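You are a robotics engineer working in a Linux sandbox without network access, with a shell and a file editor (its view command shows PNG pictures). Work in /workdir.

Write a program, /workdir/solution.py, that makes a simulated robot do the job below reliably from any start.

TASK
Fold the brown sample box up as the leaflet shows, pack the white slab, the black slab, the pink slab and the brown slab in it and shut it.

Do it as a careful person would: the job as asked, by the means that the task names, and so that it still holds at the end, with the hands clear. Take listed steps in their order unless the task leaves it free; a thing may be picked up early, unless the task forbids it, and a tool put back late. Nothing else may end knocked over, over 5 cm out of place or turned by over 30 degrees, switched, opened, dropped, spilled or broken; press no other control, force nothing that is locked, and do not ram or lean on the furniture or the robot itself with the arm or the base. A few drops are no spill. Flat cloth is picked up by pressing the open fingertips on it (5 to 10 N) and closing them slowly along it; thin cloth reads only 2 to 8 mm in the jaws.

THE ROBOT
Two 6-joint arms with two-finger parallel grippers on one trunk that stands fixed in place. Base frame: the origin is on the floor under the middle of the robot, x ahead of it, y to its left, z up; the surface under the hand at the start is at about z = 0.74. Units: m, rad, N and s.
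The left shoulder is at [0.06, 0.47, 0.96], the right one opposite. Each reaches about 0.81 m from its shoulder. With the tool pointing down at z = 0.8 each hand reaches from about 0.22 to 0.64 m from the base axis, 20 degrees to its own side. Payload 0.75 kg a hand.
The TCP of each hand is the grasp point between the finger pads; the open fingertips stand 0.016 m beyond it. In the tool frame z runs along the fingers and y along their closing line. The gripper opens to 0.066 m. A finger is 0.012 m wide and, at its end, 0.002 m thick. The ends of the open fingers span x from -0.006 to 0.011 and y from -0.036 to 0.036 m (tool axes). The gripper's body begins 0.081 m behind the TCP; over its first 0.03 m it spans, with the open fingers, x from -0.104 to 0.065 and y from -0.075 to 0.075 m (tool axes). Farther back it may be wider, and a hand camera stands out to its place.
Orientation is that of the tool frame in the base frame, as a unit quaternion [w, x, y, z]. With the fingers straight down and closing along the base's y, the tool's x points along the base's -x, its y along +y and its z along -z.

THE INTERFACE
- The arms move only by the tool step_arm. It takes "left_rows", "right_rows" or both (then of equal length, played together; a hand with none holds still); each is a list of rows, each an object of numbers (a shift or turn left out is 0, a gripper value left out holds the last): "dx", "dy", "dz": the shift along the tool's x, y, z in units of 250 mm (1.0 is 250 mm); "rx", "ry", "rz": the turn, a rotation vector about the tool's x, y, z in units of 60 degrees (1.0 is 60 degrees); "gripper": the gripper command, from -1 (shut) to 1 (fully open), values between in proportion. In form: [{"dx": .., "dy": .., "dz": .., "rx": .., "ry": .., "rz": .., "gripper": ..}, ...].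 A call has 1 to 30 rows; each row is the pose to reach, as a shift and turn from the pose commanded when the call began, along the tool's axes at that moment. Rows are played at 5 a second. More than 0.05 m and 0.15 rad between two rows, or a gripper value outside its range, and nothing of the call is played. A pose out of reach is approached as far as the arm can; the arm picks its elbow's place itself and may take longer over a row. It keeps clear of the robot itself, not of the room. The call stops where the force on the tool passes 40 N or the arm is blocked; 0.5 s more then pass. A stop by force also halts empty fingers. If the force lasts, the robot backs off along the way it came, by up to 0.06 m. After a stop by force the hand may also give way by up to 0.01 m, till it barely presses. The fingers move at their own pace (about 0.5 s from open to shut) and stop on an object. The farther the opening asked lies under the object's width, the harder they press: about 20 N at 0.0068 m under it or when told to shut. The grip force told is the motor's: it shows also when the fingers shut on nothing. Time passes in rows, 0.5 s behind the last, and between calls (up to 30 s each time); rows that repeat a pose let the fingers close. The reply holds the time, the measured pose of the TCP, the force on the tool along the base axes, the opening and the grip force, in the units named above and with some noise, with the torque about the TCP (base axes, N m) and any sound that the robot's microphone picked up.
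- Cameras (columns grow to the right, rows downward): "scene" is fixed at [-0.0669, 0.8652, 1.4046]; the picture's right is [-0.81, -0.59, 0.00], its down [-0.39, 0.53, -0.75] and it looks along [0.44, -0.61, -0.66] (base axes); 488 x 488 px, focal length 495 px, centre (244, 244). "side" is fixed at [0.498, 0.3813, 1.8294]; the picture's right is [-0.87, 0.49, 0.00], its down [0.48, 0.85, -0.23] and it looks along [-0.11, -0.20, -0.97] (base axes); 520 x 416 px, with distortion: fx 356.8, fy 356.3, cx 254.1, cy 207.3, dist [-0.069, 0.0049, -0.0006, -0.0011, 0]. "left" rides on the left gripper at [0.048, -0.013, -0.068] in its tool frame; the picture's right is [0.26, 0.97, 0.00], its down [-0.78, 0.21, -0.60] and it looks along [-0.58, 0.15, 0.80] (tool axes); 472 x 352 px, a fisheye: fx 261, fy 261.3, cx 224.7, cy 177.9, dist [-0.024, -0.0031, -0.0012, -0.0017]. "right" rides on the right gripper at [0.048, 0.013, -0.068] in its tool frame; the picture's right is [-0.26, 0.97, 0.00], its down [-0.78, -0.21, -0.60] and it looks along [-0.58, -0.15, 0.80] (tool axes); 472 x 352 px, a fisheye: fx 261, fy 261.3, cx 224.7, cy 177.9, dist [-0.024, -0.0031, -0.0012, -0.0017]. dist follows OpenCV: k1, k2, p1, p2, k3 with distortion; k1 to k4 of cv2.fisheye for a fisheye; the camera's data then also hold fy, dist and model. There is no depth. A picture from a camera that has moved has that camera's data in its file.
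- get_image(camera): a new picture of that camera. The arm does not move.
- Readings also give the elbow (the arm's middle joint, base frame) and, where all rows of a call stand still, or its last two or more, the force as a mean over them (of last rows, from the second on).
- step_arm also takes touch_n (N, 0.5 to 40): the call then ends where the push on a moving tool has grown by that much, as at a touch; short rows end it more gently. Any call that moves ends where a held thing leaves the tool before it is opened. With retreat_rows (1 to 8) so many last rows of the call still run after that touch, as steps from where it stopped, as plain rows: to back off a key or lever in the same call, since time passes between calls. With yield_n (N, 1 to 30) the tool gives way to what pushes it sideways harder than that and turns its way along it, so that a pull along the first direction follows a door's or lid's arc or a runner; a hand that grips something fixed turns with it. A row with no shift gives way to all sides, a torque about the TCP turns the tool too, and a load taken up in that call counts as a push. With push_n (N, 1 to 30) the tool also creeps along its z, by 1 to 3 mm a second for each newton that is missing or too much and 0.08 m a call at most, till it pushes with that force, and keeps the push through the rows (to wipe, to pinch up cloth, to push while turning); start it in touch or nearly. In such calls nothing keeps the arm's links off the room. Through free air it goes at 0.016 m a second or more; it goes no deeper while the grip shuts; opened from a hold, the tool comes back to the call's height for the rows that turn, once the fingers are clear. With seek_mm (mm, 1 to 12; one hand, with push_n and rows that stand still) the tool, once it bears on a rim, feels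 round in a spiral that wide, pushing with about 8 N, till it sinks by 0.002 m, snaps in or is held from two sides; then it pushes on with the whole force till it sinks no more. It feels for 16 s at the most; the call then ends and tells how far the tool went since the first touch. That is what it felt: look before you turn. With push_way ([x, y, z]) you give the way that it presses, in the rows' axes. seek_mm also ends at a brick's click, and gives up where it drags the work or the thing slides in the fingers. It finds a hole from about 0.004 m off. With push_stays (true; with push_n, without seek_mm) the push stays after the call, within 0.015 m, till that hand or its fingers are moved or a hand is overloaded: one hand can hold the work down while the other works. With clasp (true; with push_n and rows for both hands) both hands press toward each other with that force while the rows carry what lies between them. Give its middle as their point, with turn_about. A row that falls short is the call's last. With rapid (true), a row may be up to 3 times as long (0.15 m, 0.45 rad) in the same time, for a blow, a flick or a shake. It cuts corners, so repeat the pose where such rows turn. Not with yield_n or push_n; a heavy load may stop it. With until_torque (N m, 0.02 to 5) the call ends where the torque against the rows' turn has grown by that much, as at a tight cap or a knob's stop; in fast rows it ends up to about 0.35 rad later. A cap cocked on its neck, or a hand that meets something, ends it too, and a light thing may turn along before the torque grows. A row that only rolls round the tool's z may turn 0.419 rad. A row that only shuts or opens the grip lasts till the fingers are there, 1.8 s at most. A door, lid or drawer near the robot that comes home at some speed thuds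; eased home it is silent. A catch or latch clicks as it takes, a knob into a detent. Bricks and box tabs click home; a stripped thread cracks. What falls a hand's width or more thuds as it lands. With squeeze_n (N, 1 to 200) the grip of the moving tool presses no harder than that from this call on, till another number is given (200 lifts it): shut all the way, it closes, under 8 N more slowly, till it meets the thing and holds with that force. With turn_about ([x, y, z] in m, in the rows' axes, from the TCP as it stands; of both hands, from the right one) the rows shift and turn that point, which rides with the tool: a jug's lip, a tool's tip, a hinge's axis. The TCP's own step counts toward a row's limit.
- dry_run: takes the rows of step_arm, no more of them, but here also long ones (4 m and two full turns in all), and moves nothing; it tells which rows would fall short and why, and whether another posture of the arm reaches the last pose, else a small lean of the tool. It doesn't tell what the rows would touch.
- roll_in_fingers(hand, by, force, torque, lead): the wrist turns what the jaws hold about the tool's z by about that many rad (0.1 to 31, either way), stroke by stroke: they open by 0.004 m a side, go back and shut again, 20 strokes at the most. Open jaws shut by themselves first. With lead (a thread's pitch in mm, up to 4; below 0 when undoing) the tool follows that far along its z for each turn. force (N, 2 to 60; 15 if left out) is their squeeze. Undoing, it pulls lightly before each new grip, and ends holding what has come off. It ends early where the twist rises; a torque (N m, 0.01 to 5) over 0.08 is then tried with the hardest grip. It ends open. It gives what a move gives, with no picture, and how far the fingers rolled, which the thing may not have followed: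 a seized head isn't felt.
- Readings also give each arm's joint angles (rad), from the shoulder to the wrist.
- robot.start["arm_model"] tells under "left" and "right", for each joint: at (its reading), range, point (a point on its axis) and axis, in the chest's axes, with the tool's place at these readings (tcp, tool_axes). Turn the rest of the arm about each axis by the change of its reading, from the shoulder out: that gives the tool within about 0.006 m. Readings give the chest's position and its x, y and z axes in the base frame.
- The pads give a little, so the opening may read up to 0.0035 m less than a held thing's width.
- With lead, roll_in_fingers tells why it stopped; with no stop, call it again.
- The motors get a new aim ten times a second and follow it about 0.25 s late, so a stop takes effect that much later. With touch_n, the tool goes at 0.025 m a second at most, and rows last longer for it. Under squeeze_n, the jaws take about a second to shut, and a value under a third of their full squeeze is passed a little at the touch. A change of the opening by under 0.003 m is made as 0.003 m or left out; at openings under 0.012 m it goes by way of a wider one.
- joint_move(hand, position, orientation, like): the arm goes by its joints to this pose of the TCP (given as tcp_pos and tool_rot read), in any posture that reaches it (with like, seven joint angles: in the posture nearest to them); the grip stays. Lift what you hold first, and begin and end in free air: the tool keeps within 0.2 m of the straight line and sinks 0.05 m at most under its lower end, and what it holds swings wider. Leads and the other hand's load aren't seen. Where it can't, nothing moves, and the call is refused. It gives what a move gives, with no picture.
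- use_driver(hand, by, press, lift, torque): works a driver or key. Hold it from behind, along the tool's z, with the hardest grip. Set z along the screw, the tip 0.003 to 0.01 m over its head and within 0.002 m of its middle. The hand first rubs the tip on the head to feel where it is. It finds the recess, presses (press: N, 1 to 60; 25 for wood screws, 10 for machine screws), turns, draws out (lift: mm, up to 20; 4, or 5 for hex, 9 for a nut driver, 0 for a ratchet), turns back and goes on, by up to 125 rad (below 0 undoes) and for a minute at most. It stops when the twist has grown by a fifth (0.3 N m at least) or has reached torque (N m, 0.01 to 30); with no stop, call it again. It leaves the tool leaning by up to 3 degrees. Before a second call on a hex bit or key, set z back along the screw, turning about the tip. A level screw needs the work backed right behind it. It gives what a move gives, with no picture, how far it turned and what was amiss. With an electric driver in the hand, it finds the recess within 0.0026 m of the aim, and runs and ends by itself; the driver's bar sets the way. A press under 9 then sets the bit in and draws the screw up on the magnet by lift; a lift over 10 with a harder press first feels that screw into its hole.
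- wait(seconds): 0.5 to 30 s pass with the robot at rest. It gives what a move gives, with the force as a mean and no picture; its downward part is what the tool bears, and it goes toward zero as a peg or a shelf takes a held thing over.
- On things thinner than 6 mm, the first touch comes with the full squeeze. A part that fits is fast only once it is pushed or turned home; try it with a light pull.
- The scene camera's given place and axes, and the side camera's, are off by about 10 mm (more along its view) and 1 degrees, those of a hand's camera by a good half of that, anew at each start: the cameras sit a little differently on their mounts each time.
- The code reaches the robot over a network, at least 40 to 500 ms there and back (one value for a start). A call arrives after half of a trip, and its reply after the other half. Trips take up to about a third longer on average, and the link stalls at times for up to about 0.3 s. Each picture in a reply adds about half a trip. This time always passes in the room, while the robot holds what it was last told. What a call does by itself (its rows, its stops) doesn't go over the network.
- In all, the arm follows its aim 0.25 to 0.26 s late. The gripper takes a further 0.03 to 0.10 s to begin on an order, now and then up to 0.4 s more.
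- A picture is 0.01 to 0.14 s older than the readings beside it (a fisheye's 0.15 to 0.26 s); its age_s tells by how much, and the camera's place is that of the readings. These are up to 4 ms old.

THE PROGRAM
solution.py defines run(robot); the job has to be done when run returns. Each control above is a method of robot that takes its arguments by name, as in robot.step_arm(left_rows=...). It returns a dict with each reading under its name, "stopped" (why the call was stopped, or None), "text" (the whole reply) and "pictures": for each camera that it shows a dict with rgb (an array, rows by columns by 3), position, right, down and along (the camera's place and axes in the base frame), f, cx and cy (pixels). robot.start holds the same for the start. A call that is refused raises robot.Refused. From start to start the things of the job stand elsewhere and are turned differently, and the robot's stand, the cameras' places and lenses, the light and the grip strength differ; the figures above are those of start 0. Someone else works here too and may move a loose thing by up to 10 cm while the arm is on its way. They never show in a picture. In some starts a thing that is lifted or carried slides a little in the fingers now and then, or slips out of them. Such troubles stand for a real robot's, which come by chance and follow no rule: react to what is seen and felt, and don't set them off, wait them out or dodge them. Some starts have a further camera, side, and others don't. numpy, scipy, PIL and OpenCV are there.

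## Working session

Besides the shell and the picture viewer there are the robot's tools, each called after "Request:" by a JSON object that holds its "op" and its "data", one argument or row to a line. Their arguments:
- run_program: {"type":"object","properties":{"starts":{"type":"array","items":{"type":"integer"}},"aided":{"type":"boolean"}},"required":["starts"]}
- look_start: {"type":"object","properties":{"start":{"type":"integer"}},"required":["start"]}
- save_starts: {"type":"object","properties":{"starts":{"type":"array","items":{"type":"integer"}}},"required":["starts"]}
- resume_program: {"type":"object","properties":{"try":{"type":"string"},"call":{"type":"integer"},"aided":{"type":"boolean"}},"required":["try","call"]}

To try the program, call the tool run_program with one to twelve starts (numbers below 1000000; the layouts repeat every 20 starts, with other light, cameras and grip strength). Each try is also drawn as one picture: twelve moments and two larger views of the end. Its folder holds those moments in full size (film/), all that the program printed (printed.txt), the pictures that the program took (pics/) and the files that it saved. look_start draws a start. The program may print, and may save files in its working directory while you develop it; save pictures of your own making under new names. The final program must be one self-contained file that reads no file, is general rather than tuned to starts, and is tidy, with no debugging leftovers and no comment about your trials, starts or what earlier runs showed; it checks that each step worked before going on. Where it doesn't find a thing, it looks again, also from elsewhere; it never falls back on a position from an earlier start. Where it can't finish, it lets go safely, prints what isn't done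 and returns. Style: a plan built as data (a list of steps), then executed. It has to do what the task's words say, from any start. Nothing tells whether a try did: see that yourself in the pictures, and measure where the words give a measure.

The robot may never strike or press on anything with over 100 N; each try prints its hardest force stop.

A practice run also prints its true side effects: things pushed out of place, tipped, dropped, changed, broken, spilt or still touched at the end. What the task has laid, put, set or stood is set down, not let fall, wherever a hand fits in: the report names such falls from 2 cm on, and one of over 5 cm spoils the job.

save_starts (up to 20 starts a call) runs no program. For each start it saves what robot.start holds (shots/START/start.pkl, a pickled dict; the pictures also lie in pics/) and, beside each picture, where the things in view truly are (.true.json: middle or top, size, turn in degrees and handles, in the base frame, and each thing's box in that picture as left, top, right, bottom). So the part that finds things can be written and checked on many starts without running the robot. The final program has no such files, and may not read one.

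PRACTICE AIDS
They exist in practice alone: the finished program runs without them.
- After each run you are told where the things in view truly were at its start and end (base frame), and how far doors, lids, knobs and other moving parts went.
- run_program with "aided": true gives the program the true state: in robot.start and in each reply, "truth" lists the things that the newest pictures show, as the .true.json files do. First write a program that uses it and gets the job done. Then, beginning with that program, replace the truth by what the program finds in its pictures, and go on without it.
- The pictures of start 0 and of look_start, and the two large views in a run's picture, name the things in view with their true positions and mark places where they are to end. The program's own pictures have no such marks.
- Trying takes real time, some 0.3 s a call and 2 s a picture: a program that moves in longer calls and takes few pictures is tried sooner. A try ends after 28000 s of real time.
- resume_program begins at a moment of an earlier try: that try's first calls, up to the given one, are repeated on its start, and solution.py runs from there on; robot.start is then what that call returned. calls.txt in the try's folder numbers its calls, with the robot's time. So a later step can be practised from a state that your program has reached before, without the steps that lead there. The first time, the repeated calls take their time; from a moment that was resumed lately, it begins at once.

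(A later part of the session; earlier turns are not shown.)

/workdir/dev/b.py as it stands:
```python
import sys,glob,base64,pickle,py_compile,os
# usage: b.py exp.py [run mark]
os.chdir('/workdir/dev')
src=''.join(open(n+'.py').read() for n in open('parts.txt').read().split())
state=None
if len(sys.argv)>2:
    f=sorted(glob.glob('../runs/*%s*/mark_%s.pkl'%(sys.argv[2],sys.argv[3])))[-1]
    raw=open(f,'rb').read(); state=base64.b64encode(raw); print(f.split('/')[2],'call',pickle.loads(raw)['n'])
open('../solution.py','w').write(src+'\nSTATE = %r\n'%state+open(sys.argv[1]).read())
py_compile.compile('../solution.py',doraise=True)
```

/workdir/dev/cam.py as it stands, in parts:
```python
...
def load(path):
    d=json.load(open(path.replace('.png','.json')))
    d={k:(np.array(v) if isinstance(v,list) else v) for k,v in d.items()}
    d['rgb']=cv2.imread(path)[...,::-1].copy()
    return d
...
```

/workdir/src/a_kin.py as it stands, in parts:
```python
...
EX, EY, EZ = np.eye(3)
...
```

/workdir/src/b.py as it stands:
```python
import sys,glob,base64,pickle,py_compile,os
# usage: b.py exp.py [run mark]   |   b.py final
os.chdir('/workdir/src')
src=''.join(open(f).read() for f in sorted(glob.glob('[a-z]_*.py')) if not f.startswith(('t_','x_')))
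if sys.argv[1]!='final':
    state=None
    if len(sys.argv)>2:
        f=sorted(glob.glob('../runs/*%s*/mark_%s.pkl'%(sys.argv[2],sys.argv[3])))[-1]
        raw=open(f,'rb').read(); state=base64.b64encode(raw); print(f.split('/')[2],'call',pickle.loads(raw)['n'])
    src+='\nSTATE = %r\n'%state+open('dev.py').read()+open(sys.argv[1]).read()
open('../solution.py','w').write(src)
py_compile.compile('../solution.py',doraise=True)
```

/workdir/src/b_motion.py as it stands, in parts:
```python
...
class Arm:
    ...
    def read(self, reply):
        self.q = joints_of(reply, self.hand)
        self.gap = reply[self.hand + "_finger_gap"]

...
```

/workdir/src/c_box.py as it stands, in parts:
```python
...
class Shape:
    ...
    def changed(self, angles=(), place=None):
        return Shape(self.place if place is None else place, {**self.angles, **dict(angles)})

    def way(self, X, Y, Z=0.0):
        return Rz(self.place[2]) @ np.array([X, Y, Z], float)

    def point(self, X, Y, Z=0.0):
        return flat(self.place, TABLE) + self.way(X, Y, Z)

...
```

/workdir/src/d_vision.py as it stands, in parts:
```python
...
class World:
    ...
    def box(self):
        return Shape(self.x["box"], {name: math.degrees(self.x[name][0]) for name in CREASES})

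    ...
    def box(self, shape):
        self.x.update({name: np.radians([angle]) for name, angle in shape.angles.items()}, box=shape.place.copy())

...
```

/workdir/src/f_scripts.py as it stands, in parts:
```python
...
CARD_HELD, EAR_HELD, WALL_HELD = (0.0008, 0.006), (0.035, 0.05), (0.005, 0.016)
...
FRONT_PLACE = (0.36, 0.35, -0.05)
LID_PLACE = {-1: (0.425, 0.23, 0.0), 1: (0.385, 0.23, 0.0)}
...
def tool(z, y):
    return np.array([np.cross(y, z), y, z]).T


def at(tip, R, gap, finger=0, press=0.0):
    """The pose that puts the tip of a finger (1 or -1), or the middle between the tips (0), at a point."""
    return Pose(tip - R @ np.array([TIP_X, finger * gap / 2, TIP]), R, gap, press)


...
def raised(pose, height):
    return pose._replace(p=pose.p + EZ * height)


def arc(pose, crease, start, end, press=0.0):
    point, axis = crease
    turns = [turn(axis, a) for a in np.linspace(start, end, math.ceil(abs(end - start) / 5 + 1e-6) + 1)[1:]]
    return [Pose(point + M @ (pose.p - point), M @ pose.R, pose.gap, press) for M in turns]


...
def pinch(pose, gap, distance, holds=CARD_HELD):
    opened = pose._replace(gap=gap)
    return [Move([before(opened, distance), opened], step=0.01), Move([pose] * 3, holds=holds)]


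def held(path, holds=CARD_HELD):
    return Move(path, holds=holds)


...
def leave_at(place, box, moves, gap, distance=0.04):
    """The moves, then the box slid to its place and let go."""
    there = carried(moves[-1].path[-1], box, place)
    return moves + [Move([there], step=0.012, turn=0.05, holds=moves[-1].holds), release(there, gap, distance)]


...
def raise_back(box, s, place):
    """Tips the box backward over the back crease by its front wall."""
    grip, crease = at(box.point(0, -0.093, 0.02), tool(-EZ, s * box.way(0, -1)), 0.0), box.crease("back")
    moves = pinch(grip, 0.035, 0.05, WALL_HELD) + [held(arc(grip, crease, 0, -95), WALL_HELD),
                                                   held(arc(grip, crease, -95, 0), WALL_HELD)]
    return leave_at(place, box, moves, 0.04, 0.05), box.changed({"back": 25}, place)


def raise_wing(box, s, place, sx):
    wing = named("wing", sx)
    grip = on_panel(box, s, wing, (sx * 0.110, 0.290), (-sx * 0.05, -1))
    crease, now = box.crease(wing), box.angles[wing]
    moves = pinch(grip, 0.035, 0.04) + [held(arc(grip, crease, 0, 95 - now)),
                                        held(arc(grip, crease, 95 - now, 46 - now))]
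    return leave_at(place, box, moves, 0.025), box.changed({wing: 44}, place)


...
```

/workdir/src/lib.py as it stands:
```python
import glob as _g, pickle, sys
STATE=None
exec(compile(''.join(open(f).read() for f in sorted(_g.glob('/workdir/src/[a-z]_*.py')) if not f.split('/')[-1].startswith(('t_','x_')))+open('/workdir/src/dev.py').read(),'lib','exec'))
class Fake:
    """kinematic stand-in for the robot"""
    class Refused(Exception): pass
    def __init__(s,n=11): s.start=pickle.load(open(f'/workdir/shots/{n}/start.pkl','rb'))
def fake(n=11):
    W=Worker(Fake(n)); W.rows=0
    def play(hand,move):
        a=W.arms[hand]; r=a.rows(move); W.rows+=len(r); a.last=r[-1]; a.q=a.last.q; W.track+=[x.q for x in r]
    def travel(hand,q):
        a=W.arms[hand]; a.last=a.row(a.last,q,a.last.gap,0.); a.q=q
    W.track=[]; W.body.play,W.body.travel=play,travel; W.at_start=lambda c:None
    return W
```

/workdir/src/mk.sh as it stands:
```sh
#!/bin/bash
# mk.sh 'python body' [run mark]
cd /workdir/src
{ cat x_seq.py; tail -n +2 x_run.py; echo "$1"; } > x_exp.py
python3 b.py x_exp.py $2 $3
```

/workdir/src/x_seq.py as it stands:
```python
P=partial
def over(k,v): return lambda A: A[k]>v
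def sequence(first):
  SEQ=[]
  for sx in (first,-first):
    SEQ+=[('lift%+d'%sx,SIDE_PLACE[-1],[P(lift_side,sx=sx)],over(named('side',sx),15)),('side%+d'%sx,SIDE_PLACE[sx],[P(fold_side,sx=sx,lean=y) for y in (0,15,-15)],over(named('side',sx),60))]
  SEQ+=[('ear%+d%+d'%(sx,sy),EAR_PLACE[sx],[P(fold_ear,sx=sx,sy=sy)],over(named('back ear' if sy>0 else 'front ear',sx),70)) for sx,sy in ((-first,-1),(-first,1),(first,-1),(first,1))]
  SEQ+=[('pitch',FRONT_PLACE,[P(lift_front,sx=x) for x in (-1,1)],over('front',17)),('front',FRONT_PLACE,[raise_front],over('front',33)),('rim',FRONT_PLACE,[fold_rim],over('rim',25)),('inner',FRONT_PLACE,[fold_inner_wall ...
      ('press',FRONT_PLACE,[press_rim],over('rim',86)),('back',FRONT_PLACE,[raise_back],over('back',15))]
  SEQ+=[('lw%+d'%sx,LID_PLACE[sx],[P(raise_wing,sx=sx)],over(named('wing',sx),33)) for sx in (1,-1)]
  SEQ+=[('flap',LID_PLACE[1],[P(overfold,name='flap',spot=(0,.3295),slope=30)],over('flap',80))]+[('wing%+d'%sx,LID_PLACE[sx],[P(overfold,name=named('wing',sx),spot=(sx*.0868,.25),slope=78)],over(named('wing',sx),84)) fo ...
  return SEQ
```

```bash
cd /workdir; tail -62 runs/034_start11/calls.txt | head -30 | tr '\n' ';'; ls runs/034_start11/film; cat runs/028_start11/printed.txt | tail -22 | cut -c1-250
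```

```text
368 720.3 s get_image;369 723.2 s joint_move;370 724.9 s step_arm;371 725.4 s get_image;372 727.8 s joint_move;373 729.4 s step_arm;374 729.9 s get_image;375 733.4 s joint_move;376 735.2 s step_arm;377 735.7 s get_image;378 738.2 s step_arm;379 740.0 s step_arm;380 744.7 s step_arm;381 746.5 s step_arm;382 748.8 s joint_move;383 750.7 s step_arm;384 751.2 s get_image;385 753.7 s joint_move;386 755.4 s step_arm;387 755.9 s get_image;388 758.9 s joint_move;389 760.5 s step_arm;390 761.0 s get_image;391 763.6 s joint_move;392 765.2 s step_arm;393 765.7 s get_image;394 771.4 s joint_move;395 773.0 s step_arm;396 773.5 s get_image;397 776.0 s joint_move;00_0s.png
01_37s.png
02_61s.png
03_99s.png
04_141s.png
05_199s.png
06_255s.png
07_365s.png
08_514s.png
09_669s.png
10_745s.png
11_832s.png
low      e[1 2 6] r[-0.4 -0.5  0.1] F[ 2  0 10] g26.4/2 | box 360,360,741 y0 t0 S-=90 BE-=82 BE+=83 FW=89 WT=97 IW=54 
sq       e[1 2 4] r[ 0.  -0.2  0.1] F[-10  10   7] g12.6/30 | box 359,360,743 y0 t1 S-=89 BE-=82 BE+=83 FW=89 WT=73 IW=99 
over     e[0 2 5] r[-0.  -0.5 -0.5] F[ 9 -7  5] g9.4/33 | box 359,361,741 y0 t0 S-=88 BE-=82 BE+=82 FW=90 WT=73 IW=107 
over     e[0 1 5] r[ 0.5 -0.6 -0.8] F[11 -8 12] g11.6/33 | box 359,361,741 y0 t0 S-=89 BE-=82 BE+=82 FW=90 WT=78 IW=102 
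back     e[-1  2  2] r[-0.1 -0.1  0.5] F[-10   8   2] g8.4/31 | box 357,360,743 y1 t0 S-=88 BE-=82 BE+=82 FW=90 WT=74 IW=107 
MARK k 213
pitch    e[-2  1  4] r[ 0.5 -0.8 -0. ] F[-5 -1  4] g8.4/31 | box 358,393,820 y1 t44 S-=89 BE-=83 BE+=83 FW=90 WT=77 IW=104 BW=31 LID=13 
pitch    e[1 5 4] r[ 0.6 -0.8  0.5] F[-7 -7  6] g8.4/31 | box 360,468,842 y1 t92 S-=89 BE-=89 BE+=89 FW=90 WT=76 IW=105 BW=88 LID=4 
back     e[0 1 4] r[-0.5 -0.2  0.3] F[-10   7   3] g8.4/31 | box 356,359,743 y1 t1 S-=88 BE-=82 BE+=82 FW=90 WT=73 IW=107 BW=25 
carry    e[-1  3  3] r[-0.  -0.2  0.3] F[-10  12   4] g8.4/31 | box 379,219,742 y0 t0 S-=88 BE-=82 BE+=82 FW=90 WT=73 IW=107 BW=25 
off      e[-3  2 -3] r[0.4 0.3 0.1] F[ 0  2 -8] g40.2/0 | box 379,219,741 y0 t0 S-=88 BE-=82 BE+=82 FW=90 WT=75 IW=104 BW=25 
look     e[0 0 0] r[0. 0. 0.] F[11 -7 -1] g65.6/0 | box 379,219,741 y0 t0 S-=88 BE-=82 BE+=82 FW=90 WT=75 IW=104 BW=25 
look     e[-3  1  4] r[-0.2 -0.8  0.1] F[ 1  0 -7] g65.6/0 | box 379,219,741 y0 t0 S-=88 BE-=82 BE+=82 FW=90 WT=75 IW=104 BW=25 
MARK p 227
```

View /workdir/runs/034_start11/film.png

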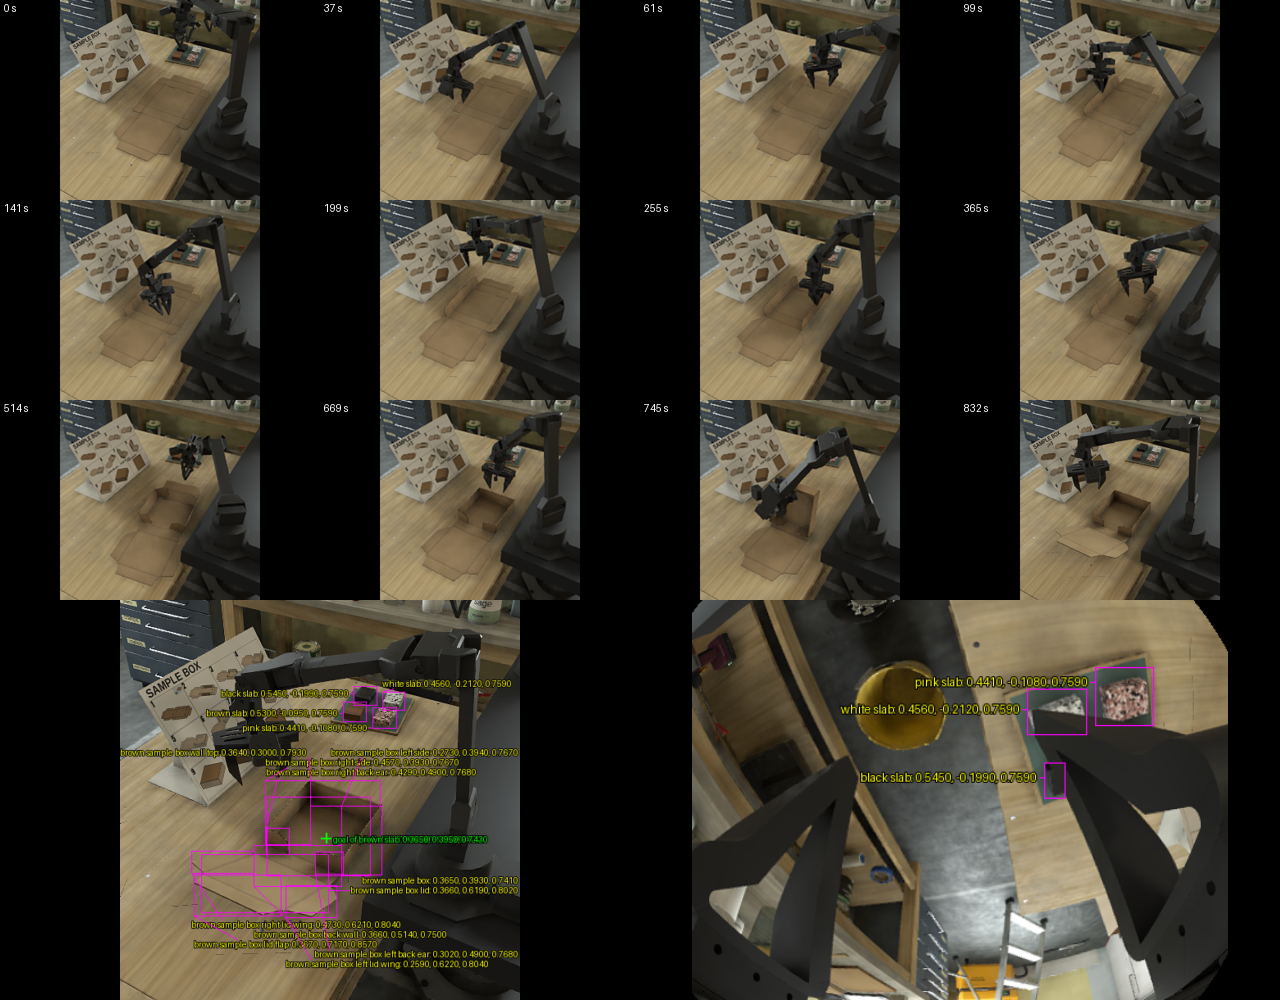

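```bash
cd /workdir/src; ./mk.sh 'HEADINGS=(-45,135); VERBOSE=("back",)
def raise_back(box, s, place):
    grip, crease = at(box.point(0, -0.093, 0.034), tool(-EZ, s * box.way(0, -1)), 0.0), box.crease("back")
    moves = pinch(grip, 0.035, 0.05, WALL_HELD) + [held(arc(grip, crease, a, b), WALL_HELD) for a,b in ((0,-30),(-30,-60),(-60,-75),(-75,-85),(-85,-90),(-90,0))]
    moves = [m._replace(squeeze=6) for m in moves]
    return leave_at(place, box, moves, 0.04, 0.05), box.changed({"back": 25}, place)
def run(robot): W=Dev(robot); folding(W,"back","back")' 034 press
```

```text
034_start11 call 374
```

Request:
{"op": "resume_program", "data": {
  "try": "034_start11",
  "call": 374,
  "aided": true
}}

```text
start 11: the program ran to its end; ended at 790 s after 28 calls; force stops 0; side effects: none; picture: runs/035_start11/film.png
truly, at the start (base frame, m): brown sample box middle [0.375, 0.269, 0.741], turned 1.0 degrees; white slab middle [0.456, -0.212, 0.759], turned 10.0 degrees; brown sample box inside top [0.375, 0.271, 0.743], turned 1.0 degrees; black slab middle [0.545, -0.199, 0.759], turned 5.0 degrees; pink slab middle [0.441, -0.108, 0.759], turned 7.0 degrees; brown slab middle [0.53, -0.095, 0.759], turned 12.0 degrees; sample job board middle [0.493, -0.154, 0.744], turned 8.0 degrees; brown sample box inner wall middle [0.379, 0.09, 0.741], turned to 0.0 degrees (shut 90.0, open 0.0); brown sample box front wall middle [0.378, 0.147, 0.741], turned to -0.0 degrees (shut 90.0, open 0.0); brown sample box left side middle [0.257, 0.266, 0.741], turned to 0.0 degrees (shut 90.0, open 0.0); brown sample box wall top middle [0.378, 0.118, 0.741], turned to -0.0 degrees (shut 90.0, open 0.0); brown sample box left front ear middle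 [0.261, 0.144, 0.741], turned to -0.0 degrees (shut 90.0, open 0.0); brown sample box right side middle [0.492, 0.272, 0.741], turned to 0.0 degrees (shut 90.0, open 0.0); brown sample box right front ear middle [0.495, 0.15, 0.741], turned to -0.0 degrees (shut 90.0, open 0.0); brown sample box back wall middle [0.371, 0.391, 0.741], turned to -0.0 degrees (shut 90.0, open 0.0); brown sample box left back ear middle [0.255, 0.388, 0.741], turned to 0.0 degrees (shut 90.0, open 0.0)
truly, at the end (base frame, m): brown sample box middle [0.361, 0.51, 0.741], turned 0.0 degrees; white slab middle [0.456, -0.212, 0.759], turned 10.0 degrees; brown sample box inside top [0.361, 0.511, 0.743], turned 0.0 degrees; black slab middle [0.545, -0.199, 0.759], turned 5.0 degrees; pink slab middle [0.441, -0.108, 0.759], turned 7.0 degrees; brown slab middle [0.53, -0.095, 0.759], turned 12.0 degrees; brown sample box right side middle [0.453, 0.51, 0.767], turned to 89.1 degrees (shut 90.0, open 0.0); brown sample box right back ear middle [0.425, 0.608, 0.767], turned to 79.3 degrees (shut 90.0, open 0.0); brown sample box wall top middle [0.361, 0.416, 0.793], turned to 88.1 degrees (shut 90.0, open 0.0); brown sample box right front ear middle [0.424, 0.416, 0.767], turned to 89.6 degrees (shut 90.0, open 0.0); brown sample box inner wall middle [0.361, 0.42, 0.768], turned to 91.1 degrees (shut 90.0, open 0.0); brown sample box front wall middle [0.361, 0.413, 0.767], turned to 89.4 degrees (shut 90.0, open 0.0); brown sample box back wall middle [0.361, 0.632, 0.743], turned to 2.7 degrees (shut 90.0, open 0.0); brown sample box left back ear middle [0.297, 0.607, 0.767], turned to 80.9 degrees (shut 90.0, open 0.0); brown sample box left side middle [0.269, 0.51, 0.767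], turned to 89.2 degrees (shut 90.0, open 0.0); brown sample box left front ear middle [0.299, 0.416, 0.767], turned to 89.6 degrees (shut 90.0, open 0.0)
truly, parts that move: brown sample box inner wall turns from 90 (shut) to 0 (open) degrees: 0 at the start, -2.8 to 106.7 on the way, 91.1 at the end; brown sample box front wall turns from 90 (shut) to 0 (open) degrees: -0 at the start, -0 to 90.5 on the way, 89.4 at the end; brown sample box left side turns from 90 (shut) to 0 (open) degrees: 0 at the start, 0 to 90.6 on the way, 89.2 at the end; brown sample box wall top turns from 90 (shut) to 0 (open) degrees: -0 at the start, -0 to 93.8 on the way, 88.1 at the end; brown sample box left front ear turns from 90 (shut) to 0 (open) degrees: -0 at the start, -0 to 107.8 on the way, 89.6 at the end; brown sample box right side turns from 90 (shut) to 0 (open) degrees: 0 at the start, 0 to 90.7 on the way, 89.1 at the end; brown sample box right front ear turns from 90 (shut) to 0 (open) degrees: -0 at the start, -0 to 110.8 on the way, 89.6 at the end; brown sample box back wall turns from 90 (shut) to 0 (open) degrees: -0 at the start, -10.9 to 18.1 on the way, 2.7 at the end
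  . e[-1 -1  0] F[ 3 -1  5] g35.0 | box 355,368 y-1 S-=89 S+=89 FE-=90 FE+=90 BE-=81 BE+=78 F=89 R=89 I=90 
  . e[-1 -1 -1] F[0 0 5] g8.8 | box 355,369 y-1 
  . e[ 0 -2  1] F[13 -3 -5] g9.0 | box 357,385 y-1 t26 B=14 
  . e[2 2 1] F[-10  -6   1] g12.0 | box 361,442 y0 t45 
  . e[1 1 0] F[-8 -6  3] g15.4 | box 361,484 y0 t48 B=17 
  . e[1 1 1] F[-9 -8  5] g18.0 | box 361,516 y0 t49 
  . e[0 0 0] F[-8 -9  3] g28.0 | box 361,510 y0 B=3 
  FAILED back the left hand's jaws stand at 18.0 mm
back q0.83 d[-1.2  1.6  0.4] | box 361,510 y0 
  FAILED back the left hand has no room to work there
back q0.82 d[-0.5  1.7 -0.1] | box 361,510 y0 L=10 
  FAILED back the left hand has no room to work there
back q0.83 d[-0.8  1.4 -0.1] | box 361,510 y0
```

```bash
cd /workdir/src; python3 - <<'E'
s=open('f_scripts.py').read()
a=s.index('def raise_back('); b=s.index('def raise_wing(')
s=s[:a]+'''def raise_back(box, s, place):
    """Tips the box backward over the back crease by its front wall, with the crease just off the table."""
    grip, crease = at(box.point(0, -0.093, 0.018), tool(-EZ, s * box.way(0, -1)), 0.0), box.crease("back")
    tipping = [raised(pose, 0.004) for pose in arc(grip, crease, 0, -90)]
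    moves = pinch(grip, 0.035, 0.05, WALL_HELD) + [held(tipping, WALL_HELD), held(tipping[::-1] + [grip], WALL_HELD)]
    return leave_at(place, box, moves, 0.04, 0.05), box.changed({"back": 23}, place)


'''+s[b:]
open('f_scripts.py','w').write(s)
s=open('x_seq.py').read()
s=s.replace("('press',FRONT_PLACE,[press_rim],over('rim',86)),('back',FRONT_PLACE,[raise_back],over('back',15))]","('back',FRONT_PLACE,[raise_back],over('back',15)),('press',LID_PLACE[1],[press_rim],over('rim',84))]")
open('x_seq.py','w').write(s)
E
./mk.sh 'HEADINGS=(-135,-45,45,135); VERBOSE=("back","press","flap","wing-1","wing+1")
def run(robot): W=Dev(robot); folding(W,"back")' 034 inner
```

```text
034_start11 call 336
```

Request:
{"op": "resume_program", "data": {
  "try": "034_start11",
  "call": 336,
  "aided": true
}}

```text
start 11: the program ran to its end; ended at 1074 s after 207 calls; force stops 1, the hardest at 40 N; side effects: none; picture: runs/036_start11/film.png
truly, at the start (base frame, m): brown sample box middle [0.375, 0.269, 0.741], turned 1.0 degrees; white slab middle [0.456, -0.212, 0.759], turned 10.0 degrees; brown sample box inside top [0.375, 0.271, 0.743], turned 1.0 degrees; black slab middle [0.545, -0.199, 0.759], turned 5.0 degrees; pink slab middle [0.441, -0.108, 0.759], turned 7.0 degrees; brown slab middle [0.53, -0.095, 0.759], turned 12.0 degrees; sample job board middle [0.493, -0.154, 0.744], turned 8.0 degrees; brown sample box inner wall middle [0.379, 0.09, 0.741], turned to 0.0 degrees (shut 90.0, open 0.0); brown sample box front wall middle [0.378, 0.147, 0.741], turned to -0.0 degrees (shut 90.0, open 0.0); brown sample box left side middle [0.257, 0.266, 0.741], turned to 0.0 degrees (shut 90.0, open 0.0); brown sample box wall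 top middle [0.378, 0.118, 0.741], turned to -0.0 degrees (shut 90.0, open 0.0); brown sample box left front ear middle [0.261, 0.144, 0.741], turned to -0.0 degrees (shut 90.0, open 0.0); brown sample box right side middle [0.492, 0.272, 0.741], turned to 0.0 degrees (shut 90.0, open 0.0); brown sample box right front ear middle [0.495, 0.15, 0.741], turned to -0.0 degrees (shut 90.0, open 0.0); brown sample box back wall middle [0.371, 0.391, 0.741], turned to -0.0 degrees (shut 90.0, open 0.0); brown sample box left back ear middle [0.255, 0.388, 0.741], turned to 0.0 degrees (shut 90.0, open 0.0)
truly, at the end (base frame, m): brown sample box middle [0.39, 0.223, 0.741], turned 0.0 degrees; white slab middle [0.456, -0.212, 0.759], turned 10.0 degrees; brown sample box inside top [0.39, 0.225, 0.743], turned 0.0 degrees; black slab middle [0.545, -0.199, 0.759], turned 5.0 degrees; pink slab middle [0.441, -0.108, 0.759], turned 7.0 degrees; brown slab middle [0.53, -0.095, 0.759], turned 12.0 degrees; brown sample box right lid wing middle [0.475, 0.428, 0.839], turned to 92.3 degrees (shut 90.0, open 0.0); brown sample box lid flap middle [0.388, 0.497, 0.896], turned to 85.8 degrees (shut 90.0, open 0.0); brown sample box lid middle [0.388, 0.437, 0.822], turned to 11.0 degrees (shut 90.0, open 0.0); brown sample box right back ear middle [0.453, 0.32, 0.767], turned to 82.8 degrees (shut 90.0, open 0.0); brown sample box left lid wing middle [0.302, 0.427, 0.839], turned to 91.4 degrees (shut 90.0, open 0.0); brown sample box back wall middle [0.389, 0.342, 0.753], turned to 27.2 degrees (shut 90.0, open 0.0); brown sample box right side middle [0.482, 0.223, 0.767], turned to 89.1 degrees (shut 90.0, open 0.0); brown sample box left back ear middle [0.326,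 0.319, 0.767], turned to 82.8 degrees (shut 90.0, open 0.0); brown sample box left side middle [0.298, 0.222, 0.767], turned to 89.1 degrees (shut 90.0, open 0.0); brown sample box wall top middle [0.39, 0.129, 0.793], turned to 89.0 degrees (shut 90.0, open 0.0)
truly, parts that move: brown sample box inner wall turns from 90 (shut) to 0 (open) degrees: 0 at the start, -2.8 to 106.7 on the way, 90.2 at the end; brown sample box front wall turns from 90 (shut) to 0 (open) degrees: -0 at the start, -0 to 90.5 on the way, 89.4 at the end; brown sample box left side turns from 90 (shut) to 0 (open) degrees: 0 at the start, 0 to 90.6 on the way, 89.1 at the end; brown sample box wall top turns from 90 (shut) to 0 (open) degrees: -0 at the start, -0 to 93.8 on the way, 89 at the end; brown sample box left front ear turns from 90 (shut) to 0 (open) degrees: -0 at the start, -0 to 107.8 on the way, 89.6 at the end; brown sample box right side turns from 90 (shut) to 0 (open) degrees: 0 at the start, 0 to 90.7 on the way, 89.1 at the end; brown sample box right front ear turns from 90 (shut) to 0 (open) degrees: -0 at the start, -0 to 110.8 on the way, 89.6 at the end; brown sample box back wall turns from 90 (shut) to 0 (open) degrees: -0 at the start, -10.9 to 81.1 on the way, 27.2 at the end
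| box 383,220 y-1 B=20 FL=28 
  . e[0 0 2] F[4 2 6] g1.8 | box 385,226 y-1 t23 L=4 FL=87 
  . e[ 0 -1  1] F[-16   5  21] g1.8 | box 384,226 y0 t24 FL=146 
  . e[-2 -2 -3] F[10 -2 -5] g14.0 | box 384,225 y0 t24 
  . e[-2  1 -2] F[-4  0 -4] g26.2 | box 385,222 y0 t24 FL=155 
  . e[-1  0  1] F[-2  0 25] g29.4 | box 385,222 y0 t24 FL=172 
  . e[ 0 -1 -2] F[ -1  -1 -10] g29.2 | box 383,213 y-1 t18 FL=96 
  . e[-2 -1 -2] F[-10  -4   3] g1.8 | box 380,224 y-1 t19 L=7 FL=84 
  . e[-1  0 -1] F[-9  3 -3] g1.8 | box 379,217 y-2 t1 B=26 L=12 
  . e[-1 -1 -2] F[-13   3   0] g1.8 | box 420,221 y-1 
  . e[ 0  0 -2] F[ 1  1 -8] g29.8 | box 420,221 y-1 
flap q0.89 d[ 0.5  2.5 -0.6] | box 420,221 y-1 
  . e[1 0 0] F[ 0 -2  5] g35.8 | box 420,221 y-1 
  . e[1 0 0] F[-9  6  3] g1.8 | box 424,217 y-1 t1 B=21 W-=76 
  . e[ 1 -2  6] F[-14  -4  24] g1.8 | box 420,225 y-2 t24 L=3 W-=90 
  . e[ 5 -1  2] F[-8 -1 16] g1.8 | box 419,226 y-1 t24 W-=148 
  . e[-1 -1 -4] F[12 -1 -2] g13.6 | box 419,226 y-1 t23 W-=155 
  . e[-4  0 -3] F[10  0 -3] g26.4 | box 419,226 y-1 t23 W-=160 
  . e[-3  0  0] F[-16  -2  26] g30.4 | box 419,226 y-1 t23 W-=172 
  . e[ 0  1 -1] F[12 -1 -7] g27.2 | box 412,216 y-5 t14 W-=97 
  . e[0 0 0] F[12 -1 -2] g1.8 | box 421,222 y-1 t14 W-=92 
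  . e[-1  1  0] F[-10   6   1] g1.8 | box 423,219 y0 B=28 L=20 
  . e[1 0 0] F[11 -6 -5] g1.8 | box 393,224 y1 
  . e[ 1  1 -1] F[  0   1 -10] g29.8 | box 393,224 y1 B=25 L=11 
wing-1 q0.87 d[ 0.8  2.1 -0.2] | box 393,224 y1 
  . e[-1  0 -5] F[ 8 -3  1] g35.8 | box 392,223 y1 t1 B=21 
  . e[-1  1 -5] F[18 -6 -6] g0.0 | box 390,222 y3 
  . e[-1  1 -3] F[-8  4 -4] g20.0 | box 390,222 y3 
  FAILED wing+1 the left hand's jaws stand at 0.0 mm
wing+1 q0.86 d[1.4 1.7 0.1] | box 390,222 y3 
  . e[ 0 -1 -1] F[ 3 -2  6] g35.8 | box 390,222 y3 
  . e[-1  1 -4] F[17 -4  1] g1.8 | box 389,218 y3 t4 W+=76 
  . e[ 1 -2  4] F[ 6 -2 15] g2.2 | box 388,228 y3 t24 L=3 W+=85 
  . e[ 2 -2  0] F[ 6  2 10] g1.8 | box 396,229 y3 t23 W+=148 
  . e[ 2 -1  0] F[-3 -2 -6] g14.0 | box 396,230 y4 t23 
  . e[ 1 -1 -2] F[-9  0  7] g26.4 | box 396,229 y4 t23 W+=162 
  . e[1 0 2] F[ 4  2 29] g28.0 | box 396,229 y4 t23 W+=172 
  . e[ 1 -1 -1] F[-12  -2   3] g28.8 | box 401,222 y7 t17 W+=99 
  . e[1 0 0] F[-13  -1   4] g1.8 | box 391,226 y4 t16 W+=91 
  . e[1 0 0] F[-13   4   1] g1.8 | box 394,221 y4 B=27 L=11 
  . e[ 1 -2  1] F[-12   4   3] g1.8 | box 390,223 y1 
  . e[ 2 -1 -3] F[ 0  2 -8] g29.8 | box 390,223 y0 
wing+1 q0.87 d[0.3 2.1 0.1] | box 390,223 y0
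```

```bash
cd /workdir; head -42 runs/036_start11/printed.txt | cut -c1-200
```

```text
  . e[-1 -1 -1] F[ 2 -4  5] g35.0 | box 357,365 y-1 S-=89 S+=89 FE-=90 FE+=90 BE-=81 BE+=78 F=90 R=79 I=100 
  . e[-1  0 -2] F[-1  0  5] g8.4 | box 356,367 y-1 
  . e[0 0 0] F[5 6 5] g11.0 | box 365,445 y0 t64 R=76 I=104 B=26 
  . e[-1 -1  1] F[-10  -8   2] g21.2 | box 365,434 y-1 BE+=82 B=7 
  FAILED back  row 18 (left hand): the force on the tool passed its limit at 40 N (the readings are from after the stop); the commanded pose is now the measured one
back q0.88 d[-0.7  0.5 -0.1] | box 365,434 y-1 L=12 
  . e[ 0 -1  0] F[ 3 -2  6] g35.0 | box 365,434 y-1 
  . e[ 0 -1 -1] F[1 0 7] g8.2 | box 365,434 y-1 
  . e[1 1 1] F[-10  -9   7] g8.4 | box 371,533 y0 t87 BE-=89 BE+=89 B=81 
  . e[ 2 -1  0] F[-9  5  8] g8.2 | box 365,434 y1 BE-=83 BE+=83 B=23 
  . e[3 2 1] F[-10  14   8] g8.2 | box 389,230 y1 
  . e[-2  2 -9] F[ 0  1 -9] g40.2 | box 389,230 y1 
back q0.86 d[ 0.7  1.2 -0.3] | box 389,230 y1 
  . e[-1  0  1] F[ 2 -2  5] g66.0 | box 389,230 y1 
  . e[ 0 -1  0] F[ 3 -4 20] g65.6 | box 389,230 y1 I=100 
  . e[ 0  0 -1] F[ 2 -4 28] g65.8 | box 389,230 y1 R=86 I=93 
  . e[ 0  0 -4] F[-1  1 -8] g66.0 | box 388,230 y1 R=89 I=90 
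press q0.90 d[ 0.4  1.  -0.7] | box 388,230 y1 
lw+1 q0.89 d[ 0.8  1.8 -0.3] | box 424,225 y-1 W+=44 
lw-1 q0.89 d[ 1.   1.8 -0.6] | box 381,221 y-1 W-=44 
  . e[-1  1 -1] F[1 3 6] g36.0 | box 381,221 y-1 
  . e[-1 -1 -2] F[10  6 -4] g1.8 | box 383,220 y-1 B=20 FL=28 
  . e[0 0 2] F[4 2 6] g1.8 | box 385,226 y-1 t23 L=4 FL=87 
  . e[ 0 -1  1] F[-16   5  21] g1.8 | box 384,226 y0 t24 FL=146 
  . e[-2 -2 -3] F[10 -2 -5] g14.0 | box 384,225 y0 t24 
  . e[-2  1 -2] F[-4  0 -4] g26.2 | box 385,222 y0 t24 FL=155 
  . e[-1  0  1] F[-2  0 25] g29.4 | box 385,222 y0 t24 FL=172 
  . e[ 0 -1 -2] F[ -1  -1 -10] g29.2 | box 383,213 y-1 t18 FL=96 
  . e[-2 -1 -2] F[-10  -4   3] g1.8 | box 380,224 y-1 t19 L=7 FL=84 
  . e[-1  0 -1] F[-9  3 -3] g1.8 | box 379,217 y-2 t1 B=26 L=12 
  . e[-1 -1 -2] F[-13   3   0] g1.8 | box 420,221 y-1 
  . e[ 0  0 -2] F[ 1  1 -8] g29.8 | box 420,221 y-1 
flap q0.89 d[ 0.5  2.5 -0.6] | box 420,221 y-1 
  . e[1 0 0] F[ 0 -2  5] g35.8 | box 420,221 y-1 
  . e[1 0 0] F[-9  6  3] g1.8 | box 424,217 y-1 t1 B=21 W-=76 
  . e[ 1 -2  6] F[-14  -4  24] g1.8 | box 420,225 y-2 t24 L=3 W-=90 
  . e[ 5 -1  2] F[-8 -1 16] g1.8 | box 419,226 y-1 t24 W-=148 
  . e[-1 -1 -4] F[12 -1 -2] g13.6 | box 419,226 y-1 t23 W-=155 
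  . e[-4  0 -3] F[10  0 -3] g26.4 | box 419,226 y-1 t23 W-=160 
  . e[-3  0  0] F[-16  -2  26] g30.4 | box 419,226 y-1 t23 W-=172 
  . e[ 0  1 -1] F[12 -1 -7] g27.2 | box 412,216 y-5 t14 W-=97 
  . e[0 0 0] F[12 -1 -2] g1.8 | box 421,222 y-1 t14 W-=92 
```

```bash
cd /workdir/src
./mk.sh 'HEADINGS=(-45,); VERBOSE=("back",)
def raise_back(box, s, place):
    grip, crease = at(box.point(0, -0.093, 0.018), tool(-EZ, s * box.way(0, -1)), 0.0), box.crease("back")
    moves = pinch(grip, 0.035, 0.05, WALL_HELD) + [held([raised(p,.004) for p in arc(grip, crease, a, b)], WALL_HELD) for a,b in ((0,-60),(-60,-70),(-70,-80),(-80,-85),(-85,-90),(-90,0))]
    return leave_at(place, box, moves, 0.04, 0.05), box.changed({"back": 25}, place)
def run(robot):
    W=Dev(robot); say=W.say
    def s2(tag,hand="left"):
        say(tag,hand); print("   z",W.spy.truth["brown sample box"]["centre"][2],W.spy.truth["brown sample box lid"]["now"],np.degrees(W.arms["left"].q),W.body.reply["left_torque"])
    W.say=s2; folding(W,"back","back")' 034 inner
```

```text
034_start11 call 336
```

Request:
{"op": "resume_program", "data": {
  "try": "034_start11",
  "call": 336,
  "aided": true
}}

```text
start 11: the program ran to its end; ended at 701 s after 17 calls; force stops 0; side effects: none; picture: runs/037_start11/film.png
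truly, at the start (base frame, m): brown sample box middle [0.375, 0.269, 0.741], turned 1.0 degrees; white slab middle [0.456, -0.212, 0.759], turned 10.0 degrees; brown sample box inside top [0.375, 0.271, 0.743], turned 1.0 degrees; black slab middle [0.545, -0.199, 0.759], turned 5.0 degrees; pink slab middle [0.441, -0.108, 0.759], turned 7.0 degrees; brown slab middle [0.53, -0.095, 0.759], turned 12.0 degrees; sample job board middle [0.493, -0.154, 0.744], turned 8.0 degrees; brown sample box inner wall middle [0.379, 0.09, 0.741], turned to 0.0 degrees (shut 90.0, open 0.0); brown sample box front wall middle [0.378, 0.147, 0.741], turned to -0.0 degrees (shut 90.0, open 0.0); brown sample box left side middle [0.257, 0.266, 0.741], turned to 0.0 degrees (shut 90.0, open 0.0); brown sample box wall top middle [0.378, 0.118, 0.741], turned to -0.0 degrees (shut 90.0, open 0.0); brown sample box left front ear middle [0.261, 0.144, 0.741], turned to -0.0 degrees (shut 90.0, open 0.0); brown sample box right side middle [0.492, 0.272, 0.741], turned to 0.0 degrees (shut 90.0, open 0.0); brown sample box right front ear middle [0.495, 0.15, 0.741], turned to -0.0 degrees (shut 90.0, open 0.0); brown sample box back wall middle [0.371, 0.391, 0.741], turned to -0.0 degrees (shut 90.0, open 0.0); brown sample box left back ear middle [0.255, 0.388, 0.741], turned to 0.0 degrees (shut 90.0, open 0.0)
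truly, at the end (base frame, m): brown sample box middle [0.386, 0.228, 0.741], turned 0.0 degrees; white slab middle [0.456, -0.212, 0.759], turned 10.0 degrees; brown sample box inside top [0.386, 0.23, 0.743], turned 0.0 degrees; black slab middle [0.545, -0.199, 0.759], turned 5.0 degrees; pink slab middle [0.441, -0.108, 0.759], turned 7.0 degrees; brown slab middle [0.53, -0.095, 0.759], turned 12.0 degrees; brown sample box left lid wing middle [0.278, 0.451, 0.813], turned to 1.3 degrees (shut 90.0, open 0.0); brown sample box lid middle [0.385, 0.449, 0.811], turned to 7.6 degrees (shut 90.0, open 0.0); brown sample box left back ear middle [0.322, 0.325, 0.768], turned to 82.9 degrees (shut 90.0, open 0.0); brown sample box lid flap middle [0.384, 0.545, 0.871], turned to 0.3 degrees (shut 90.0, open 0.0); brown sample box back wall middle [0.385, 0.348, 0.752], turned to 24.3 degrees (shut 90.0, open 0.0); brown sample box right lid wing middle [0.492, 0.452, 0.813], turned to 1.3 degrees (shut 90.0, open 0.0); brown sample box right back ear middle [0.449, 0.325, 0.768], turned to 82.6 degrees (shut 90.0, open 0.0); brown sample box left side middle [0.294, 0.228, 0.767], turned to 88.7 degrees (shut 90.0, open 0.0); brown sample box right side middle [0.478, 0.229, 0.767], turned to 88.7 degrees (shut 90.0, open 0.0); brown sample box wall top middle [0.386, 0.135, 0.793], turned to 76.6 degrees (shut 90.0, open 0.0)
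truly, parts that move: brown sample box inner wall turns from 90 (shut) to 0 (open) degrees: 0 at the start, 0 to 103.8 on the way, 102.4 at the end; brown sample box front wall turns from 90 (shut) to 0 (open) degrees: -0 at the start, -0 to 90.5 on the way, 89.6 at the end; brown sample box left side turns from 90 (shut) to 0 (open) degrees: 0 at the start, 0 to 88.8 on the way, 88.7 at the end; brown sample box wall top turns from 90 (shut) to 0 (open) degrees: -0 at the start, -0 to 80.6 on the way, 76.6 at the end; brown sample box left front ear turns from 90 (shut) to 0 (open) degrees: -0 at the start, -0 to 90 on the way, 89.6 at the end; brown sample box right side turns from 90 (shut) to 0 (open) degrees: 0 at the start, 0 to 88.8 on the way, 88.7 at the end; brown sample box right front ear turns from 90 (shut) to 0 (open) degrees: -0 at the start, -0 to -0 on the way, -0 at the end; brown sample box back wall turns from 90 (shut) to 0 (open) degrees: -0 at the start, -0.2 to 81.2 on the way, 24.3 at the end
  . e[-1 -1 -1] F[ 3 -1  6] g35.0 | box 357,365 y-1 S-=89 S+=89 FE-=90 FE+=90 BE-=81 BE+=78 F=90 R=79 I=100 
   z 0.742 0.1 [-33.1  22.7 120.3  -2.4  35.6 -31.5] [0.24, 0.22, -0.02]
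  . e[-1 -1 -1] F[0 0 7] g8.4 | box 357,367 y-1 
   z 0.741 -0.0 [-33.1  22.8 120.3  -2.4  35.5 -31.5] [0.04, 0.15, 0.03]
  . e[ 3 -5  6] F[-10  -9  14] g10.0 | box 362,422 y0 t51 B=22 L=29 
   z 0.842 29.2 [ 18.3   9.1 126.8 -58.7  78.8  48.8] [1.45, 0.14, 0.1]
  . e[3 0 1] F[-10  -7   5] g8.8 | box 363,438 y0 t64 BE-=86 BE+=86 B=50 L=14 
   z 0.841 14.0 [ 26.6  15.8 123.4 -59.2  89.2  55. ] [0.37, -0.09, 0.29]
  . e[ 1  1 -1] F[-9 -6  6] g8.6 | box 363,454 y0 t75 B=68 L=8 
   z 0.841 8.5 [ 32.8  23.3 119.3 -59.1  98.9  59.3] [0.47, -0.03, 0.04]
  . e[ 2  1 -1] F[-8 -7  6] g8.6 | box 364,462 y0 t80 B=74 
   z 0.842 8.0 [ 35.3  27.2 116.9 -59.4 103.4  60.7] [0.62, -0.05, 0.02]
  . e[ 2  1 -1] F[-10  -7   6] g8.6 | box 364,470 y0 t85 BE-=89 BE+=89 B=81 
   z 0.841 8.0 [ 37.5  31.6 114.1 -59.4 108.1  62.1] [0.55, -0.05, 0.27]
  . e[ 0  1 -1] F[-10   7   3] g8.2 | box 356,368 y0 BE-=83 BE+=83 R=76 I=104 B=24 
   z 0.745 7.8 [-32.8  22.1 120.4  -2.6  35.8 -32. ] [-0.29, -0.23, 0.04]
  . e[-1  1 -3] F[-11  12   2] g8.2 | box 386,229 y0 
   z 0.743 7.8 [-45.5  37.6  90.8  -1.9  50.5 -45.4] [-0.27, -0.28, -0.09]
  . e[-1  0 -6] F[-1  2 -8] g40.2 | box 386,228 y0 
   z 0.741 7.8 [-45.5  32.8  89.1  -2.2  57.2 -45.3] [-0.28, -0.15, 0.08]
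back q0.86 d[-0.5  1.3 -0.1] | box 386,228 y0 
   z 0.741 7.6 [-14.9 -10.7 131.6  -2.   57.2  30.2] [-0.03, -0.11, 0.01]
```

```bash
cd /workdir/src
cat > t_lay.py <<'E'
from lib import *
import json,glob
import matplotlib; matplotlib.use('Agg')
E
python3 - <<'E'
import json,glob,numpy as np,cv2
img=np.full((900,700,3),255,np.uint8)
def px(x,y): return (int((x-.1)*1000),int((.45-y)*1000))
for n in range(20):
    T={t['name']:t for f in glob.glob(f'/workdir/shots/{n}/pics/*.true.json') for t in json.load(open(f))['things']}
    out=[]
    for k,t in T.items():
        if 'slab' in k or 'board' in k:
            c=np.array(t['centre'][:2]); a=np.radians(t['yaw']); R=np.array([[np.cos(a),-np.sin(a)],[np.sin(a),np.cos(a)]]); s=np.array(t['size'][:2])/2
            P=[c+R@(s*[i,j]) for i,j in((1,1),(1,-1),(-1,-1),(-1,1))]
            cv2.polylines(img,[np.array([px(*p) for p in P])],True,(0,160,0) if 'board' in k else (0,0,200),1)
            out.append('%s %d,%d %d'%(k[:5],c[0]*1000,c[1]*1000,t['yaw']))
    print(n,' | '.join(sorted(out)), [k for k in T if 'slab' not in k and 'board' not in k and 'box' not in k])
for x in np.arange(.1,.81,.1): cv2.putText(img,'%.1f'%x,px(x,.43),0,.4,(0,0,0))
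for y in np.arange(-.4,.41,.1): cv2.putText(img,'%.1f'%y,px(.1,y),0,.4,(0,0,0))
cv2.circle(img,px(.06,-.47),600,(200,0,0)); cv2.circle(img,px(.06,.47),590,(200,0,200))
cv2.imwrite('/workdir/pics/tmp.png',img)
E
rm t_lay.py
```

```text
0 black 407,-104 -157 | brown 453,-198 -150 | pink  534,-159 -155 | sampl 470,-131 -154 | white 488,-65 -152 []
1 black 436,-198 -4 | brown 438,-93 3 | pink  348,-91 -2 | sampl 392,-145 -1 | white 346,-196 1 []
2 black 431,-106 -138 | brown 506,-180 -131 | pink  569,-117 -136 | sampl 500,-111 -135 | white 495,-43 -133 []
3 black 548,-148 -45 | brown 618,-69 -38 | pink  551,-9 -43 | white 481,-88 -40 ['sage tin lid', 'sage paint tin']
4 black 331,-98 168 | brown 315,-202 175 | pink  404,-216 170 | sampl 368,-157 171 | white 420,-112 173 []
5 black 507,-115 62 | brown 412,-70 69 | pink  374,-152 64 | sampl 441,-134 65 | white 469,-196 67 []
6 black 431,-235 -3 | brown 431,-130 4 | pink  341,-130 -1 | sampl 386,-183 0 | white 341,-235 2 []
7 black 465,-132 108 | brown 367,-170 115 | pink  399,-253 110 | white 497,-215 113 []
8 black 529,-8 75 | brown 427,14 82 | pink  408,-74 77 | sampl 469,-41 78 | white 510,-96 80 []
9 black 565,-69 117 | brown 474,-122 124 | pink  519,-200 119 | sampl 543,-134 120 | white 610,-147 122 []
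10 black 473,-94 109 | brown 376,-134 116 | pink  409,-217 111 | sampl 442,-156 112 | white 507,-178 114 []
11 black 545,-199 5 | brown 530,-95 12 | pink  441,-108 7 | sampl 493,-154 8 | white 456,-212 10 []
12 black 349,-104 -118 | brown 444,-149 -111 | pink  482,-67 -116 | sampl 415,-85 -115 | white 387,-22 -113 []
13 black 527,-202 32 | brown 468,-115 39 | pink  393,-166 34 | sampl 461,-184 35 | white 453,-253 37 []
14 black 436,-271 -119 | brown 531,-317 -112 | pink  570,-236 -117 | sampl 503,-254 -116 | white 476,-190 -114 []
15 black 537,-202 -11 | brown 552,-98 -4 | pink  463,-85 -9 | sampl 500,-144 -8 | white 448,-189 -6 []
16 black 497,-172 43 | brown 421,-99 50 | pink  359,-164 45 | sampl 428,-168 46 | white 435,-237 48 []
17 black 584,-121 67 | brown 485,-85 74 | pink  455,-170 69 | sampl 520,-145 70 | white 554,-205 72 []
18 black 555,-241 -58 | brown 641,-181 -51 | pink  589,-107 -56 | sampl 572,-174 -55 | white 503,-168 -53 []
19 black 436,-160 129 | brown 357,-230 136 | pink  417,-297 131 | sampl 427,-228 132 | white 495,-228 134 []
```

View /workdir/pics/tmp.png

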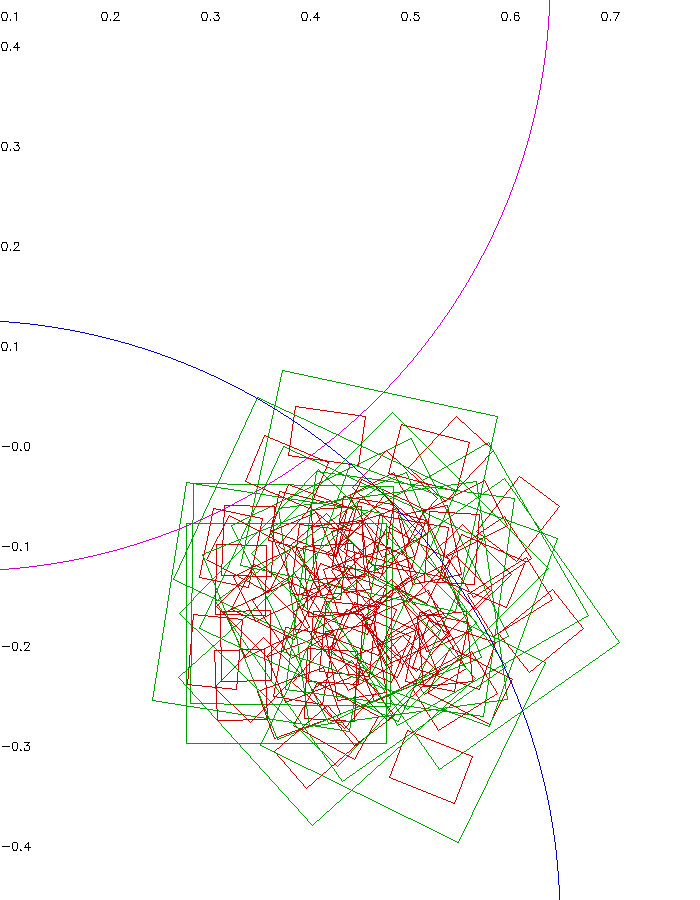

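```bash
cd /workdir; python3 - <<'E'
import json,glob,numpy as np,cv2,pickle
tiles=[]
for n in range(20):
    s=pickle.load(open(f'shots/{n}/start.pkl','rb'))
    T=json.load(open(glob.glob(f'shots/{n}/pics/*right.true.json')[0]))['things']
    B=[t for t in T if 'slab' in t['name']]
    im=s['pictures']['right']['rgb'][...,::-1]
    tiles.append(cv2.resize(im,(283,211),interpolation=cv2.INTER_AREA))
print([ (k,v) for k,v in B[0].items()])
cv2.imwrite('pics/tmp.png',np.vstack([np.hstack(tiles[i*5:i*5+5]) for i in range(4)]))
E
```

```text
[('name', 'white slab'), ('centre', [0.495, -0.228, 0.759]), ('size', [0.05, 0.07, 0.02]), ('yaw', 134.0), ('tilt', 0), ('foot_top_z', [0.749, 0.769]), ('box', [240, 123, 296, 174])]
```

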